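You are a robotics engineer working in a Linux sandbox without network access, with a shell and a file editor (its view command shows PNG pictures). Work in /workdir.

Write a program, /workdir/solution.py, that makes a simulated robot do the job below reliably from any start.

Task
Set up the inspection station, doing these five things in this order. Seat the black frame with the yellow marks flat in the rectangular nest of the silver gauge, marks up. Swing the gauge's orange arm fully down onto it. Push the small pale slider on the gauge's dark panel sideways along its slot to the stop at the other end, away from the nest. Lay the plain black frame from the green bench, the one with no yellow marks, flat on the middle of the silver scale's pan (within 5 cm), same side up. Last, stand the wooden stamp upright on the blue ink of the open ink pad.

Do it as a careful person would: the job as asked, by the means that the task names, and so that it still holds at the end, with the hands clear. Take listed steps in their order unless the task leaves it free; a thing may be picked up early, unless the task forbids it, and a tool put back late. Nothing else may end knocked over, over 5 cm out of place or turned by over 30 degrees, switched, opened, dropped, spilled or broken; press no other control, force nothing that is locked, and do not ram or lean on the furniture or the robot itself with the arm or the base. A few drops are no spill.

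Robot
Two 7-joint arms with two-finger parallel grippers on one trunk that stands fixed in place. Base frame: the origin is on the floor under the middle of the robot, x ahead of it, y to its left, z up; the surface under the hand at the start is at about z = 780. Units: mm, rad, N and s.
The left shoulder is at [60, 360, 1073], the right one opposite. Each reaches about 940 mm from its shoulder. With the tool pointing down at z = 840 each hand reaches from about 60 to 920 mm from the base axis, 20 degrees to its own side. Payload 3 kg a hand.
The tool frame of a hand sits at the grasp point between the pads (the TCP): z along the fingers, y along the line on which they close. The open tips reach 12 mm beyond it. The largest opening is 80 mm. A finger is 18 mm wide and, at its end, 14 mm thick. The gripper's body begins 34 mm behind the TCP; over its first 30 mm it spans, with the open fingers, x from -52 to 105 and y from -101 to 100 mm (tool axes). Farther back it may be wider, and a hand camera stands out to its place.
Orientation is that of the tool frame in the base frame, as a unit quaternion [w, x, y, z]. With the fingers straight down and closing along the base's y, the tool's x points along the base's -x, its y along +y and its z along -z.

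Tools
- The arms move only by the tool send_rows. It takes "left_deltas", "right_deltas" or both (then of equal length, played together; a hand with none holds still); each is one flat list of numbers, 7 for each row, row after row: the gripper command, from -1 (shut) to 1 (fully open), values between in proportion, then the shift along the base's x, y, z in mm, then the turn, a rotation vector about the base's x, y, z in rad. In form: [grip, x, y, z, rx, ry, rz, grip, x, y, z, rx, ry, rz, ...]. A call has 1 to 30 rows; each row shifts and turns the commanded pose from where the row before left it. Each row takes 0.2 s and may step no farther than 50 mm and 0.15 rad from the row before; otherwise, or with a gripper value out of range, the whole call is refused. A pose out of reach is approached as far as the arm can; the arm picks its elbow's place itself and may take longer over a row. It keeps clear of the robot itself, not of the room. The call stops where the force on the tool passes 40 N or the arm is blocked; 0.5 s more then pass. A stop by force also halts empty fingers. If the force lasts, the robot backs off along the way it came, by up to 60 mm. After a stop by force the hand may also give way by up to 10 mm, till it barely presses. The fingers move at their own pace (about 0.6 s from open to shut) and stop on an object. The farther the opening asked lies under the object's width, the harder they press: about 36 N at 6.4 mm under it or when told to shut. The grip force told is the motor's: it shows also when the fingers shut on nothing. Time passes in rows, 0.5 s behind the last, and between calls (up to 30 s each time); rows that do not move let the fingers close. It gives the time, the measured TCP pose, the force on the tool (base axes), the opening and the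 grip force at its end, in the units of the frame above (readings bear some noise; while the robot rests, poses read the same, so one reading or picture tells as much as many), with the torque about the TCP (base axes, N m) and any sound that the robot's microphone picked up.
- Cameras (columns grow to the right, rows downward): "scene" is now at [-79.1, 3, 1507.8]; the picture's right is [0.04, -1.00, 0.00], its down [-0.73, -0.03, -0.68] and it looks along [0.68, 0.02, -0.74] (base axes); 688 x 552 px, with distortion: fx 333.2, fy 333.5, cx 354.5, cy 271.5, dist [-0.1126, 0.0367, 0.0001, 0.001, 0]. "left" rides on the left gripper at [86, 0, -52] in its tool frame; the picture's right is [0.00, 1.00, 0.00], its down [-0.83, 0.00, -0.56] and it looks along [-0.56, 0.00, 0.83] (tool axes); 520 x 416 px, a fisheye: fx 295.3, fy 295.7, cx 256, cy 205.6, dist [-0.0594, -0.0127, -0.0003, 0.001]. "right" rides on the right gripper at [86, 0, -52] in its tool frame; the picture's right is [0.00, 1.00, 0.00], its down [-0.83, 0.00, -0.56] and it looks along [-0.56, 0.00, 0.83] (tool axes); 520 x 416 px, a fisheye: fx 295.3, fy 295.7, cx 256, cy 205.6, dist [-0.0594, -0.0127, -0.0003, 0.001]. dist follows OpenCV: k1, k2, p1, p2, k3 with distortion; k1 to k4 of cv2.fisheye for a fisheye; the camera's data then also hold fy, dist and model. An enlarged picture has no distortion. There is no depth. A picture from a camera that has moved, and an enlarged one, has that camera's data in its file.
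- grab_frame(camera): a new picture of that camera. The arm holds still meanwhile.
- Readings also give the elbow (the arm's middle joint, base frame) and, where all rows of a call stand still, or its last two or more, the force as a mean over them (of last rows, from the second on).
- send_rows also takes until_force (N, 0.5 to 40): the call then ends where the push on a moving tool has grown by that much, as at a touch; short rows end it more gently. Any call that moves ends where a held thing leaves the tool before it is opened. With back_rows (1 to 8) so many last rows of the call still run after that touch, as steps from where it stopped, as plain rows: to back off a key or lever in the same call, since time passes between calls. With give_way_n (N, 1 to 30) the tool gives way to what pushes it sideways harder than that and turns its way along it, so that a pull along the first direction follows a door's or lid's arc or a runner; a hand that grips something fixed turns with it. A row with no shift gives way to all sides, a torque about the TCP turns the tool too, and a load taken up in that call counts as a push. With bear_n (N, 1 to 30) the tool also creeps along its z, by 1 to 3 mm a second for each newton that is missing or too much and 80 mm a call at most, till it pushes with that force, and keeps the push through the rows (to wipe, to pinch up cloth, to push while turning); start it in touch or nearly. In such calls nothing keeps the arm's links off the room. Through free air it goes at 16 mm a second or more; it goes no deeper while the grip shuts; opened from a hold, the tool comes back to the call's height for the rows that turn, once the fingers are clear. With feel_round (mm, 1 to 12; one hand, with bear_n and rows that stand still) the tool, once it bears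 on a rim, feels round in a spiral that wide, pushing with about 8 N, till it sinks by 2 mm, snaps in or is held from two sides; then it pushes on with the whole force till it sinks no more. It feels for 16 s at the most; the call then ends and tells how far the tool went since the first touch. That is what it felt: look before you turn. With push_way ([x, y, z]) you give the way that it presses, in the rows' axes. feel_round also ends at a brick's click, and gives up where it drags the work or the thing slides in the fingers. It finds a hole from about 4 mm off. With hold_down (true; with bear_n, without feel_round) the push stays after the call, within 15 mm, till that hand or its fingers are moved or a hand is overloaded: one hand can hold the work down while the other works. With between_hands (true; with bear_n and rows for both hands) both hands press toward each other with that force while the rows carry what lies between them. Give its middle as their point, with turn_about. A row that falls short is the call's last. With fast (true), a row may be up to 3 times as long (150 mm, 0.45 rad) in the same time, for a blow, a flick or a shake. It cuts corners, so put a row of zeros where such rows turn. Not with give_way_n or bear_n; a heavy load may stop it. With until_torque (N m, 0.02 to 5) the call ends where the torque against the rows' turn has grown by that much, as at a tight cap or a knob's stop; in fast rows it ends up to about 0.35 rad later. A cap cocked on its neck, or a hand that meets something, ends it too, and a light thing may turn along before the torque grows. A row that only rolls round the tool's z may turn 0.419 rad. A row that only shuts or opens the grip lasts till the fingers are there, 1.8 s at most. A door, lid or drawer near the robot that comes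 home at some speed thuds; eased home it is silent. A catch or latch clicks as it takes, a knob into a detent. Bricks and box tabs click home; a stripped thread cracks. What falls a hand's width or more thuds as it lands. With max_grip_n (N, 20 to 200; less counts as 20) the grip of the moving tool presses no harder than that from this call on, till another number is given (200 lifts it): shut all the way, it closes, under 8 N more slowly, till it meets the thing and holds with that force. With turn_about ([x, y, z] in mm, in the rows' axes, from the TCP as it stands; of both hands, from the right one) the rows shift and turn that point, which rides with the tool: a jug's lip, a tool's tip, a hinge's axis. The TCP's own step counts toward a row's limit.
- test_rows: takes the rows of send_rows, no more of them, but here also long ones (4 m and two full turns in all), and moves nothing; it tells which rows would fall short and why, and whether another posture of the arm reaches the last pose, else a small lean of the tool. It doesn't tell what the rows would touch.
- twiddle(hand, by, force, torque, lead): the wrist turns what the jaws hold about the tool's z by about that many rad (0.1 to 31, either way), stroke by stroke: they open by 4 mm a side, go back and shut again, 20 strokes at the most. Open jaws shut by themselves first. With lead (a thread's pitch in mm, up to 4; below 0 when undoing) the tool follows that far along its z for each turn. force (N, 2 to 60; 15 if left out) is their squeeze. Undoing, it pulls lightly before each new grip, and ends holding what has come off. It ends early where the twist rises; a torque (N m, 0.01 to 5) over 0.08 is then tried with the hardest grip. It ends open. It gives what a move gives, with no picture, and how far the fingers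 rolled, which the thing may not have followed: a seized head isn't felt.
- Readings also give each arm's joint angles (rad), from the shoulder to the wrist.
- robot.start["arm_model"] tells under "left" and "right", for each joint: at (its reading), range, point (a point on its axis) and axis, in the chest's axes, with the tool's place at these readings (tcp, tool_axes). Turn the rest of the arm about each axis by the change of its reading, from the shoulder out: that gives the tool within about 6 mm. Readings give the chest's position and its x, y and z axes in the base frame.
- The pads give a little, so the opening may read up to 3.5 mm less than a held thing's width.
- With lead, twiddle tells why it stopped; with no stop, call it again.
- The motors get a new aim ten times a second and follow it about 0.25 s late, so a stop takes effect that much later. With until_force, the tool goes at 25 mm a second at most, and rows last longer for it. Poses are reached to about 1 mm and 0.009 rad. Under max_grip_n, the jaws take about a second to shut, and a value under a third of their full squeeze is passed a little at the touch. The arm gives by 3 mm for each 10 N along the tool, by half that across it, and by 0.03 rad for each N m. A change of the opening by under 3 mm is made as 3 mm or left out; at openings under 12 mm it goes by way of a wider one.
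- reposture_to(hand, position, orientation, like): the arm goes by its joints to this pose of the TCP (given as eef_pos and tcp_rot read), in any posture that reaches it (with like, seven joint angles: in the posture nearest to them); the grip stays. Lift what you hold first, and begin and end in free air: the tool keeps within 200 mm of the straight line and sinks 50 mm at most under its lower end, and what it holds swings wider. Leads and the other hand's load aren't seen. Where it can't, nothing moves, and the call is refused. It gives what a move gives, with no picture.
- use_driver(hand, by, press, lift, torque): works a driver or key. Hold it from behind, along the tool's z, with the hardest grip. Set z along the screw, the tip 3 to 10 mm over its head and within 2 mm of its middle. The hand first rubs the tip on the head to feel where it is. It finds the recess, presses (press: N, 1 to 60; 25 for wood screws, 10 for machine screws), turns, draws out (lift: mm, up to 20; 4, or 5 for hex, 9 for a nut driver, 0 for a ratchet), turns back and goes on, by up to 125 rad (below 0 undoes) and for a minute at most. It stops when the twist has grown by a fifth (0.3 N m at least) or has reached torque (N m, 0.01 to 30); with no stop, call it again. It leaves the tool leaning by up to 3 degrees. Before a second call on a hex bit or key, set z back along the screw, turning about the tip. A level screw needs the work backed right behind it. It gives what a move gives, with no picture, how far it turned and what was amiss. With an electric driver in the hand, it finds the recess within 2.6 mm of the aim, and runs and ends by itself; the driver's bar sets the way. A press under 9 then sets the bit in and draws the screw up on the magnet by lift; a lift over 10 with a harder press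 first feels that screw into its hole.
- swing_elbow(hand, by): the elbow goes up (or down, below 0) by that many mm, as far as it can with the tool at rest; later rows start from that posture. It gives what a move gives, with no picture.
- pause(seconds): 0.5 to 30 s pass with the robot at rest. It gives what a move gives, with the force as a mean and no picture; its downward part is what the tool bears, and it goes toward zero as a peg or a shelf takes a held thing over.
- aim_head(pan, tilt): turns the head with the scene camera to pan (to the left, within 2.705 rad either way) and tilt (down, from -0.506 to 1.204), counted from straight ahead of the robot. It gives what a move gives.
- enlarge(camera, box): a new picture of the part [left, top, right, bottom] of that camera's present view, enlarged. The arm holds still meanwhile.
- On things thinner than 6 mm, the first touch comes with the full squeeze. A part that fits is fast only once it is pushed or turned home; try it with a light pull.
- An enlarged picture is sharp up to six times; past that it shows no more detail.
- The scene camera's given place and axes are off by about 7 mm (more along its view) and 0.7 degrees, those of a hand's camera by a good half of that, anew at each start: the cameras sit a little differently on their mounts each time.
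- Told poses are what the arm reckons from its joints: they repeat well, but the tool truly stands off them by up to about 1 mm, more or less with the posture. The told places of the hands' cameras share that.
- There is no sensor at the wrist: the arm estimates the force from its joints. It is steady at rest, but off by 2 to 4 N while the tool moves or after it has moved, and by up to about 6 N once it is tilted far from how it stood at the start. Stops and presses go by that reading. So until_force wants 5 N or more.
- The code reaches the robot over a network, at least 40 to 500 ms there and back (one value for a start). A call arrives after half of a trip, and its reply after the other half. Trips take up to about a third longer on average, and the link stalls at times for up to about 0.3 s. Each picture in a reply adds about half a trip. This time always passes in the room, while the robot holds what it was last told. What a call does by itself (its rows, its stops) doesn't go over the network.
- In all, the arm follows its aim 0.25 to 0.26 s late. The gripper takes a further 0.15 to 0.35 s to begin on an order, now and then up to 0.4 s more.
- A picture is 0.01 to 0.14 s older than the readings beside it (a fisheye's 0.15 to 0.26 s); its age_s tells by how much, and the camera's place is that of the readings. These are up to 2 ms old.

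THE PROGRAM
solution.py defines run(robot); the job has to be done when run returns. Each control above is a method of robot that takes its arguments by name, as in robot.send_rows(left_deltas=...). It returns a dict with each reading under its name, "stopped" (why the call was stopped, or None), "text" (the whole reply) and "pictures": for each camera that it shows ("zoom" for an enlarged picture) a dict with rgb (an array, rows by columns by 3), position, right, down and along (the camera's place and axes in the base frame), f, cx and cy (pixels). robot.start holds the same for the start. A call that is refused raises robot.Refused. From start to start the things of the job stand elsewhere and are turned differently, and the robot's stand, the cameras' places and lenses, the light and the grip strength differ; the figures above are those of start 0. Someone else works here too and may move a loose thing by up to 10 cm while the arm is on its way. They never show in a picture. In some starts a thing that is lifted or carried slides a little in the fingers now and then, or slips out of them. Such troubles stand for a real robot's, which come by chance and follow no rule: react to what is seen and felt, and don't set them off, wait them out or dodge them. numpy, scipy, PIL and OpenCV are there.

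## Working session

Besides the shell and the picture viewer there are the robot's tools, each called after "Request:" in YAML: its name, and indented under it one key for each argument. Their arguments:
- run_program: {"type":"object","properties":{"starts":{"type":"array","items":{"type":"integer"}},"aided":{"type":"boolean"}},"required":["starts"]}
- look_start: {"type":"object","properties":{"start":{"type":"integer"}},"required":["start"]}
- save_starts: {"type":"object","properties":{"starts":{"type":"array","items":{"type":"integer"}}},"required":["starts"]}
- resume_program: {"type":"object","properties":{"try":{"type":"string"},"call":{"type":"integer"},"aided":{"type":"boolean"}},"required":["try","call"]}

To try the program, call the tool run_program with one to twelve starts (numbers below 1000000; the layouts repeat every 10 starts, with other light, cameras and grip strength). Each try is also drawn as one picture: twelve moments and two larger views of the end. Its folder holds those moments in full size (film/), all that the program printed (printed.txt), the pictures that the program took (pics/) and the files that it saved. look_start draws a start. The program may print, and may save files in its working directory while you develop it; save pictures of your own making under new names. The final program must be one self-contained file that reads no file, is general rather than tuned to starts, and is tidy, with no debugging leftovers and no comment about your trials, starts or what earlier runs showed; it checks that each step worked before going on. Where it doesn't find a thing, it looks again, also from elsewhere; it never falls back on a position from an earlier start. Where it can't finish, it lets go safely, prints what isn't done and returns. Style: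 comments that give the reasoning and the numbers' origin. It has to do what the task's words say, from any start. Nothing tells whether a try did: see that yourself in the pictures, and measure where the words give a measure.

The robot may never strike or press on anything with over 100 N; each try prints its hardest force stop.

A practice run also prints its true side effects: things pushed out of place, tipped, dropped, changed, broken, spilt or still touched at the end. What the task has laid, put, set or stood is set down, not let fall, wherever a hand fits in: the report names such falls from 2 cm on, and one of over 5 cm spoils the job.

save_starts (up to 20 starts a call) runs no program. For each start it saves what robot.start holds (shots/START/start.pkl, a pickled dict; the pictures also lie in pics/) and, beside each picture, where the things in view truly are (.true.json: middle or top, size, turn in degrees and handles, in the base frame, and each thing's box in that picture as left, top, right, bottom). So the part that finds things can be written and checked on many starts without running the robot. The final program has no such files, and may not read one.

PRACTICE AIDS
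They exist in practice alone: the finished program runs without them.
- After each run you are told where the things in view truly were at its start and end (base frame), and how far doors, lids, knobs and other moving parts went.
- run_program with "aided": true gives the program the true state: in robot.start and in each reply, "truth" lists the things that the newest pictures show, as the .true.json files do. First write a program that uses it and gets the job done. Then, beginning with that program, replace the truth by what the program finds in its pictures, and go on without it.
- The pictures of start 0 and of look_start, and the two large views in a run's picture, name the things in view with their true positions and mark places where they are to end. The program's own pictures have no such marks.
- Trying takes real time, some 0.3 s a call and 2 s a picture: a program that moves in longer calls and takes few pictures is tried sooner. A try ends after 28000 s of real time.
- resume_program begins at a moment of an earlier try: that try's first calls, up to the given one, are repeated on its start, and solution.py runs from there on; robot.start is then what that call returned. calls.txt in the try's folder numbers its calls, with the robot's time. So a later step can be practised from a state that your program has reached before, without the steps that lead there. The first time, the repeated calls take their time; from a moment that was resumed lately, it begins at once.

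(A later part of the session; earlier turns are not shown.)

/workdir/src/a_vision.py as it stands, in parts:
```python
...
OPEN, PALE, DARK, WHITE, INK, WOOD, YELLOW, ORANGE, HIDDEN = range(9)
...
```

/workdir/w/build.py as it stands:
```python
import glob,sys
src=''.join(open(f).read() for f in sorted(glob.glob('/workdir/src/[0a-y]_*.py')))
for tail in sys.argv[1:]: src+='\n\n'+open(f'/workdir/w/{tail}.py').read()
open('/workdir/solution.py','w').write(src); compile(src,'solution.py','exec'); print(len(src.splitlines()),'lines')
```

Request:
run_program:
  starts: [0,1,3,6,7]
  aided: true

```text
start 0: the program ran to its end; ended at 758 s after 298 calls; force stops 0; side effects: none; picture: runs/012_start0/film.png
truly, at the start (base frame, mm): yellow-marked master frame middle [565.0, 70.0, 798.0], turned 162.0 degrees; gauge nest top [785.0, 92.0, 792.0], turned -90.0 degrees; gauge arm middle [922.0, 85.0, 935.0], turned to 85.0 degrees (shut 0.0, open 108.0); gauge switch middle [760.0, -62.0, 833.0], slid to 0.0 (shut 0.0, open 18.0); plastic frame middle [333.0, -229.0, 798.0], turned -39.0 degrees; kitchen scale pan top [838.0, -270.0, 798.0], turned -90.0 degrees; rubber stamp middle [260.0, -40.0, 819.0], turned 94.0 degrees; ink pad top [253.0, 65.0, 794.0], turned 7.0 degrees; offcut tin middle [550.0, 235.0, 797.0], turned -87.0 degrees; plastic offcut middle [515.0, 251.0, 787.0], turned -102.0 degrees; blue wiping cloth middle [565.0, -320.0, 783.0], its own corners [[501.0, -263.0, 781.0], [500.0, -269.0, 783.0], [503.0, -269.0, 784.0], [506.0, -264.0, 786.0]], 27% lying open
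truly, at the end (base frame, mm): yellow-marked master frame middle [565.0, 70.0, 798.0], turned 162.0 degrees; gauge nest top [785.0, 92.0, 792.0], turned -90.0 degrees; gauge arm middle [922.0, 85.0, 935.0], turned to 85.0 degrees (shut 0.0, open 108.0); gauge switch middle [760.0, -62.0, 833.0], slid to 0.0 (shut 0.0, open 18.0); plastic frame middle [333.0, -229.0, 798.0], turned -39.0 degrees; kitchen scale pan top [838.0, -270.0, 798.0], turned -90.0 degrees; rubber stamp middle [252.0, 64.0, 833.0], turned 6.0 degrees; ink pad top [253.0, 65.0, 794.0], turned 7.0 degrees; count key middle [487.0, -509.0, 824.0], slid to -0.0 (shut 0.0, open 5.0); hand brush middle [520.0, -810.0, 919.0], turned -87.0 degrees; black nipper handle middle [556.0, 393.0, 785.0], turned to 20.0 degrees (shut 0.0, open 20.0)
truly, parts that move: gauge arm turns from 0 (shut) to 108 (open) degrees: 85 at the start, 85 to 85 on the way, 85 at the end; gauge switch slides from 0 (shut) to 18 (open) mm: 0 at the start, 0 to 0 on the way, 0 at the end; black nipper handle turns from 0 (shut) to 20 (open) degrees: 20 at the start, 20 to 20 on the way, 20 at the end; count key slides from 0 (shut) to 5 (open) mm: -0 at the start, -0 to -0 on the way, -0 at the end; zero key slides from 0 (shut) to 5 (open) mm: -0 at the start, -0 to -0 on the way, -0 at the end; kitchen scale tare button slides from 0 (shut) to 2 (open) mm: -0 at the start, -0 to -0 on the way, -0 at the end; top drawer slides from 0 (shut) to 380 (open) mm: 0 at the start, 0 to 0 on the way, 0 at the end; middle drawer slides from 0 (shut) to 380 (open) mm: 0 at the start, 0 to 0 on the way, 0 at the end
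Trouble: the stamp may have moved.

start 1: the program ran to its end; ended at 597 s after 241 calls; force stops 0; side effects: none; picture: runs/012_start1/film.png
truly, at the start (base frame, mm): yellow-marked master frame middle [581.0, -131.0, 798.0], turned -179.0 degrees; gauge nest top [785.0, -108.0, 792.0], turned -90.0 degrees; gauge arm middle [922.0, -115.0, 935.0], turned to 85.0 degrees (shut 0.0, open 108.0); gauge switch middle [760.0, -262.0, 833.0], slid to 0.0 (shut 0.0, open 18.0); plastic frame middle [315.0, -483.0, 798.0], turned -15.0 degrees; kitchen scale pan top [838.0, -470.0, 798.0], turned -90.0 degrees; rubber stamp middle [449.0, -333.0, 819.0], turned 95.0 degrees; ink pad top [382.0, 0.0, 794.0], turned 8.0 degrees; plastic offcut middle [500.0, -369.0, 783.0], turned -87.0 degrees; plastic offcut middle [510.0, -309.0, 783.0], turned -63.0 degrees; ink pad middle [377.0, 36.0, 788.0], turned 8.0 degrees; blue wiping cloth middle [565.0, -520.0, 783.0], its own corners [[501.0, -463.0, 781.0], [500.0, -469.0, 783.0], [503.0, -469.0, 784.0], [506.0, -464.0, 786.0]], 27% lying open; plastic offcut middle [515.0, 51.0, 787.0], turned -102.0 degrees; kitchen scale tare button middle [707.0, -544.0, 799.0], slid to -0.0 (shut 0.0, open 2.0); offcut tin middle [550.0, 35.0, 797.0], turned -87.0 degrees; plastic offcut middle [551.0, 51.0, 787.0], turned -85.0 degrees
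truly, at the end (base frame, mm): yellow-marked master frame middle [581.0, -131.0, 798.0], turned -179.0 degrees; gauge nest top [785.0, -108.0, 792.0], turned -90.0 degrees; gauge arm middle [922.0, -115.0, 935.0], turned to 85.0 degrees (shut 0.0, open 108.0); gauge switch middle [760.0, -262.0, 833.0], slid to 0.0 (shut 0.0, open 18.0); plastic frame middle [315.0, -483.0, 798.0], turned -15.0 degrees; kitchen scale pan top [838.0, -470.0, 798.0], turned -90.0 degrees; rubber stamp middle [382.0, -1.0, 833.0], turned -172.0 degrees; ink pad top [382.0, 0.0, 794.0], turned 8.0 degrees; stretch film roll middle [580.0, 760.0, 905.0], turned -90.0 degrees; count key middle [487.0, -709.0, 824.0], slid to -0.0 (shut 0.0, open 5.0); blue wiping cloth middle [565.0, -520.0, 783.0], its own corners [[501.0, -463.0, 781.0], [500.0, -469.0, 783.0], [503.0, -469.0, 784.0], [506.0, -464.0, 786.0]], 27% lying open; zero key middle [487.0, -734.0, 824.0], slid to -0.0 (shut 0.0, open 5.0); plastic offcut middle [500.0, -369.0, 783.0], turned -87.0 degrees
truly, parts that move: gauge arm turns from 0 (shut) to 108 (open) degrees: 85 at the start, 85 to 85 on the way, 85 at the end; gauge switch slides from 0 (shut) to 18 (open) mm: 0 at the start, 0 to 0 on the way, 0 at the end; kitchen scale tare button slides from 0 (shut) to 2 (open) mm: -0 at the start, -0 to -0 on the way, -0 at the end; count key slides from 0 (shut) to 5 (open) mm: -0 at the start, -0 to -0 on the way, -0 at the end; zero key slides from 0 (shut) to 5 (open) mm: -0 at the start, -0 to -0 on the way, -0 at the end; top drawer slides from 0 (shut) to 380 (open) mm: 0 at the start, 0 to 0 on the way, 0 at the end; black nipper handle turns from 0 (shut) to 20 (open) degrees: 20 at the start, 20 to 20 on the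 way, 20 at the end; middle drawer slides from 0 (shut) to 380 (open) mm: 0 at the start, 0 to 0 on the way, 0 at the end

start 3: the program ran to its end; ended at 540 s after 226 calls; force stops 0; side effects: none; picture: runs/012_start3/film.png
truly, at the start (base frame, mm): yellow-marked master frame middle [456.0, -184.0, 798.0], turned 9.0 degrees; gauge nest top [785.0, -108.0, 792.0], turned -90.0 degrees; gauge arm middle [922.0, -115.0, 935.0], turned to 85.0 degrees (shut 0.0, open 108.0); gauge switch middle [760.0, -262.0, 833.0], slid to 0.0 (shut 0.0, open 18.0); plastic frame middle [376.0, -503.0, 798.0], turned -5.0 degrees; kitchen scale pan top [838.0, -470.0, 798.0], turned -90.0 degrees; rubber stamp middle [282.0, -218.0, 819.0], turned 44.0 degrees; ink pad top [293.0, 87.0, 794.0], turned -62.0 degrees; blue wiping cloth middle [565.0, -520.0, 783.0], its own corners [[501.0, -463.0, 781.0], [500.0, -469.0, 783.0], [503.0, -469.0, 784.0], [506.0, -464.0, 786.0]], 27% lying open; plastic offcut middle [500.0, -369.0, 783.0], turned -87.0 degrees; plastic offcut middle [549.0, -345.0, 783.0], turned -23.0 degrees; plastic offcut middle [510.0, -309.0, 783.0], turned -63.0 degrees; plastic offcut middle [589.0, -319.0, 783.0], turned -39.0 degrees; count key middle [487.0, -709.0, 824.0], slid to -0.0 (shut 0.0, open 5.0); kitchen scale tare button middle [707.0, -544.0, 799.0], slid to -0.0 (shut 0.0, open 2.0); plastic offcut middle [587.0, 51.0, 787.0], turned -69.0 degrees
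truly, at the end (base frame, mm): yellow-marked master frame middle [456.0, -184.0, 798.0], turned 9.0 degrees; gauge nest top [785.0, -108.0, 792.0], turned -90.0 degrees; gauge arm middle [922.0, -115.0, 935.0], turned to 85.0 degrees (shut 0.0, open 108.0); gauge switch middle [760.0, -262.0, 833.0], slid to 0.0 (shut 0.0, open 18.0); plastic frame middle [376.0, -503.0, 798.0], turned -5.0 degrees; kitchen scale pan top [838.0, -470.0, 798.0], turned -90.0 degrees; rubber stamp middle [292.0, 88.0, 833.0], turned 118.0 degrees; ink pad top [293.0, 87.0, 794.0], turned -62.0 degrees; stretch film roll middle [580.0, 760.0, 905.0], turned -90.0 degrees; count key middle [487.0, -709.0, 824.0], slid to -0.0 (shut 0.0, open 5.0); blue wiping cloth middle [565.0, -520.0, 783.0], its own corners [[501.0, -463.0, 781.0], [500.0, -469.0, 783.0], [503.0, -469.0, 784.0], [506.0, -464.0, 786.0]], 27% lying open; zero key middle [487.0, -734.0, 824.0], slid to -0.0 (shut 0.0, open 5.0)
truly, parts that move: gauge arm turns from 0 (shut) to 108 (open) degrees: 85 at the start, 85 to 85 on the way, 85 at the end; gauge switch slides from 0 (shut) to 18 (open) mm: 0 at the start, 0 to 0 on the way, 0 at the end; count key slides from 0 (shut) to 5 (open) mm: -0 at the start, -0 to -0 on the way, -0 at the end; kitchen scale tare button slides from 0 (shut) to 2 (open) mm: -0 at the start, -0 to -0 on the way, -0 at the end; zero key slides from 0 (shut) to 5 (open) mm: -0 at the start, -0 to -0 on the way, -0 at the end; black nipper handle turns from 0 (shut) to 20 (open) degrees: 20 at the start, 20 to 20 on the way, 20 at the end; top drawer slides from 0 (shut) to 380 (open) mm: 0 at the start, 0 to 0 on the way, 0 at the end
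Trouble: the stamp may have moved.

start 6: the program ran to its end; ended at 417 s after 172 calls; force stops 0; side effects: none; picture: runs/012_start6/film.png
truly, at the start (base frame, mm): yellow-marked master frame middle [436.0, 61.0, 798.0], turned 91.0 degrees; gauge nest top [785.0, 92.0, 792.0], turned -90.0 degrees; gauge arm middle [922.0, 85.0, 935.0], turned to 85.0 degrees (shut 0.0, open 108.0); gauge switch middle [760.0, -62.0, 833.0], slid to 0.0 (shut 0.0, open 18.0); plastic frame middle [295.0, -274.0, 798.0], turned 55.0 degrees; kitchen scale pan top [838.0, -270.0, 798.0], turned -90.0 degrees; rubber stamp middle [345.0, 211.0, 819.0], turned -118.0 degrees; ink pad top [374.0, 393.0, 794.0], turned 98.0 degrees; plastic offcut middle [515.0, 251.0, 787.0], turned -102.0 degrees; offcut tin middle [550.0, 235.0, 797.0], turned -87.0 degrees; plastic offcut middle [551.0, 251.0, 787.0], turned -85.0 degrees; plastic offcut middle [587.0, 251.0, 787.0], turned -69.0 degrees; sprue nippers middle [563.0, 351.0, 785.0], turned 6.0 degrees; black nipper handle middle [556.0, 393.0, 785.0], turned to 20.0 degrees (shut 0.0, open 20.0); ink pad middle [338.0, 388.0, 788.0], turned 98.0 degrees; plastic offcut middle [549.0, -145.0, 783.0], turned -23.0 degrees
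truly, at the end (base frame, mm): yellow-marked master frame middle [436.0, 61.0, 798.0], turned 91.0 degrees; gauge nest top [785.0, 92.0, 792.0], turned -90.0 degrees; gauge arm middle [922.0, 85.0, 935.0], turned to 85.0 degrees (shut 0.0, open 108.0); gauge switch middle [760.0, -62.0, 833.0], slid to 0.0 (shut 0.0, open 18.0); plastic frame middle [295.0, -274.0, 798.0], turned 55.0 degrees; kitchen scale pan top [838.0, -270.0, 798.0], turned -90.0 degrees; rubber stamp middle [374.0, 392.0, 833.0], turned 98.0 degrees; ink pad top [374.0, 393.0, 794.0], turned 98.0 degrees; count key middle [487.0, -509.0, 824.0], slid to -0.0 (shut 0.0, open 5.0); zero key middle [487.0, -534.0, 824.0], slid to -0.0 (shut 0.0, open 5.0); hand brush middle [520.0, -810.0, 919.0], turned -87.0 degrees; black nipper handle middle [556.0, 393.0, 785.0], turned to 20.0 degrees (shut 0.0, open 20.0); ink pad middle [338.0, 388.0, 788.0], turned 98.0 degrees
truly, parts that move: gauge arm turns from 0 (shut) to 108 (open) degrees: 85 at the start, 85 to 85 on the way, 85 at the end; gauge switch slides from 0 (shut) to 18 (open) mm: 0 at the start, 0 to 0 on the way, 0 at the end; black nipper handle turns from 0 (shut) to 20 (open) degrees: 20 at the start, 20 to 20 on the way, 20 at the end; kitchen scale tare button slides from 0 (shut) to 2 (open) mm: -0 at the start, -0 to -0 on the way, -0 at the end; count key slides from 0 (shut) to 5 (open) mm: -0 at the start, -0 to -0 on the way, -0 at the end; zero key slides from 0 (shut) to 5 (open) mm: -0 at the start, -0 to -0 on the way, -0 at the end

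start 7: the program ran to its end; ended at 679 s after 303 calls; force stops 0; side effects: none; picture: runs/012_start7/film.png
truly, at the start (base frame, mm): yellow-marked master frame middle [415.0, -296.0, 798.0], turned -92.0 degrees; gauge nest top [785.0, -158.0, 792.0], turned -90.0 degrees; gauge arm middle [922.0, -165.0, 935.0], turned to 85.0 degrees (shut 0.0, open 108.0); gauge switch middle [760.0, -312.0, 833.0], slid to 0.0 (shut 0.0, open 18.0); plastic frame middle [395.0, -535.0, 798.0], turned -179.0 degrees; kitchen scale pan top [838.0, -520.0, 798.0], turned -90.0 degrees; rubber stamp middle [270.0, -202.0, 819.0], turned 49.0 degrees; ink pad top [387.0, -76.0, 794.0], turned -13.0 degrees; plastic offcut middle [587.0, 1.0, 787.0], turned -69.0 degrees; offcut tin middle [550.0, -15.0, 797.0], turned -87.0 degrees; plastic offcut middle [569.0, -27.0, 787.0], turned -83.0 degrees; plastic offcut middle [551.0, 1.0, 787.0], turned -85.0 degrees; sprue nippers middle [563.0, 101.0, 785.0], turned 6.0 degrees; plastic offcut middle [533.0, -27.0, 787.0], turned -85.0 degrees; plastic offcut middle [515.0, 1.0, 787.0], turned -102.0 degrees; black nipper handle middle [556.0, 143.0, 785.0], turned to 20.0 degrees (shut 0.0, open 20.0)
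truly, at the end (base frame, mm): yellow-marked master frame middle [415.0, -296.0, 798.0], turned -92.0 degrees; gauge nest top [785.0, -158.0, 792.0], turned -90.0 degrees; gauge arm middle [922.0, -165.0, 935.0], turned to 85.0 degrees (shut 0.0, open 108.0); gauge switch middle [760.0, -312.0, 833.0], slid to 0.0 (shut 0.0, open 18.0); plastic frame middle [395.0, -535.0, 798.0], turned -179.0 degrees; kitchen scale pan top [838.0, -520.0, 798.0], turned -90.0 degrees; rubber stamp middle [387.0, -77.0, 833.0], turned 167.0 degrees; ink pad top [387.0, -76.0, 794.0], turned -13.0 degrees; stretch film roll middle [580.0, 710.0, 905.0], turned -90.0 degrees; blue wiping cloth middle [565.0, -570.0, 783.0], its own corners [[501.0, -513.0, 781.0], [500.0, -519.0, 783.0], [503.0, -519.0, 784.0], [506.0, -514.0, 786.0]], 27% lying open; plastic offcut middle [549.0, -395.0, 783.0], turned -23.0 degrees; emergency stop knob middle [748.0, 575.0, 860.0], slid to 0.0 (shut 0.0, open 7.0); plastic offcut middle [509.0, -359.0, 783.0], turned -63.0 degrees
truly, parts that move: gauge arm turns from 0 (shut) to 108 (open) degrees: 85 at the start, 85 to 85 on the way, 85 at the end; gauge switch slides from 0 (shut) to 18 (open) mm: 0 at the start, 0 to 0 on the way, 0 at the end; black nipper handle turns from 0 (shut) to 20 (open) degrees: 20 at the start, 20 to 20 on the way, 20 at the end; emergency stop knob slides from 0 (shut) to 7 (open) mm: 0 at the start, 0 to 0 on the way, 0 at the end; top drawer slides from 0 (shut) to 380 (open) mm: 0 at the start, 0 to 0 on the way, 0 at the end
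Trouble: the stamp may have moved.
Trouble: the stamp may have moved.
Trouble: the hand met something on its way down to the stamp.
```

```bash
cd /workdir && cp -r src w/old/src_012
python3 w/build.py dbg
```

```text
1375 lines
```

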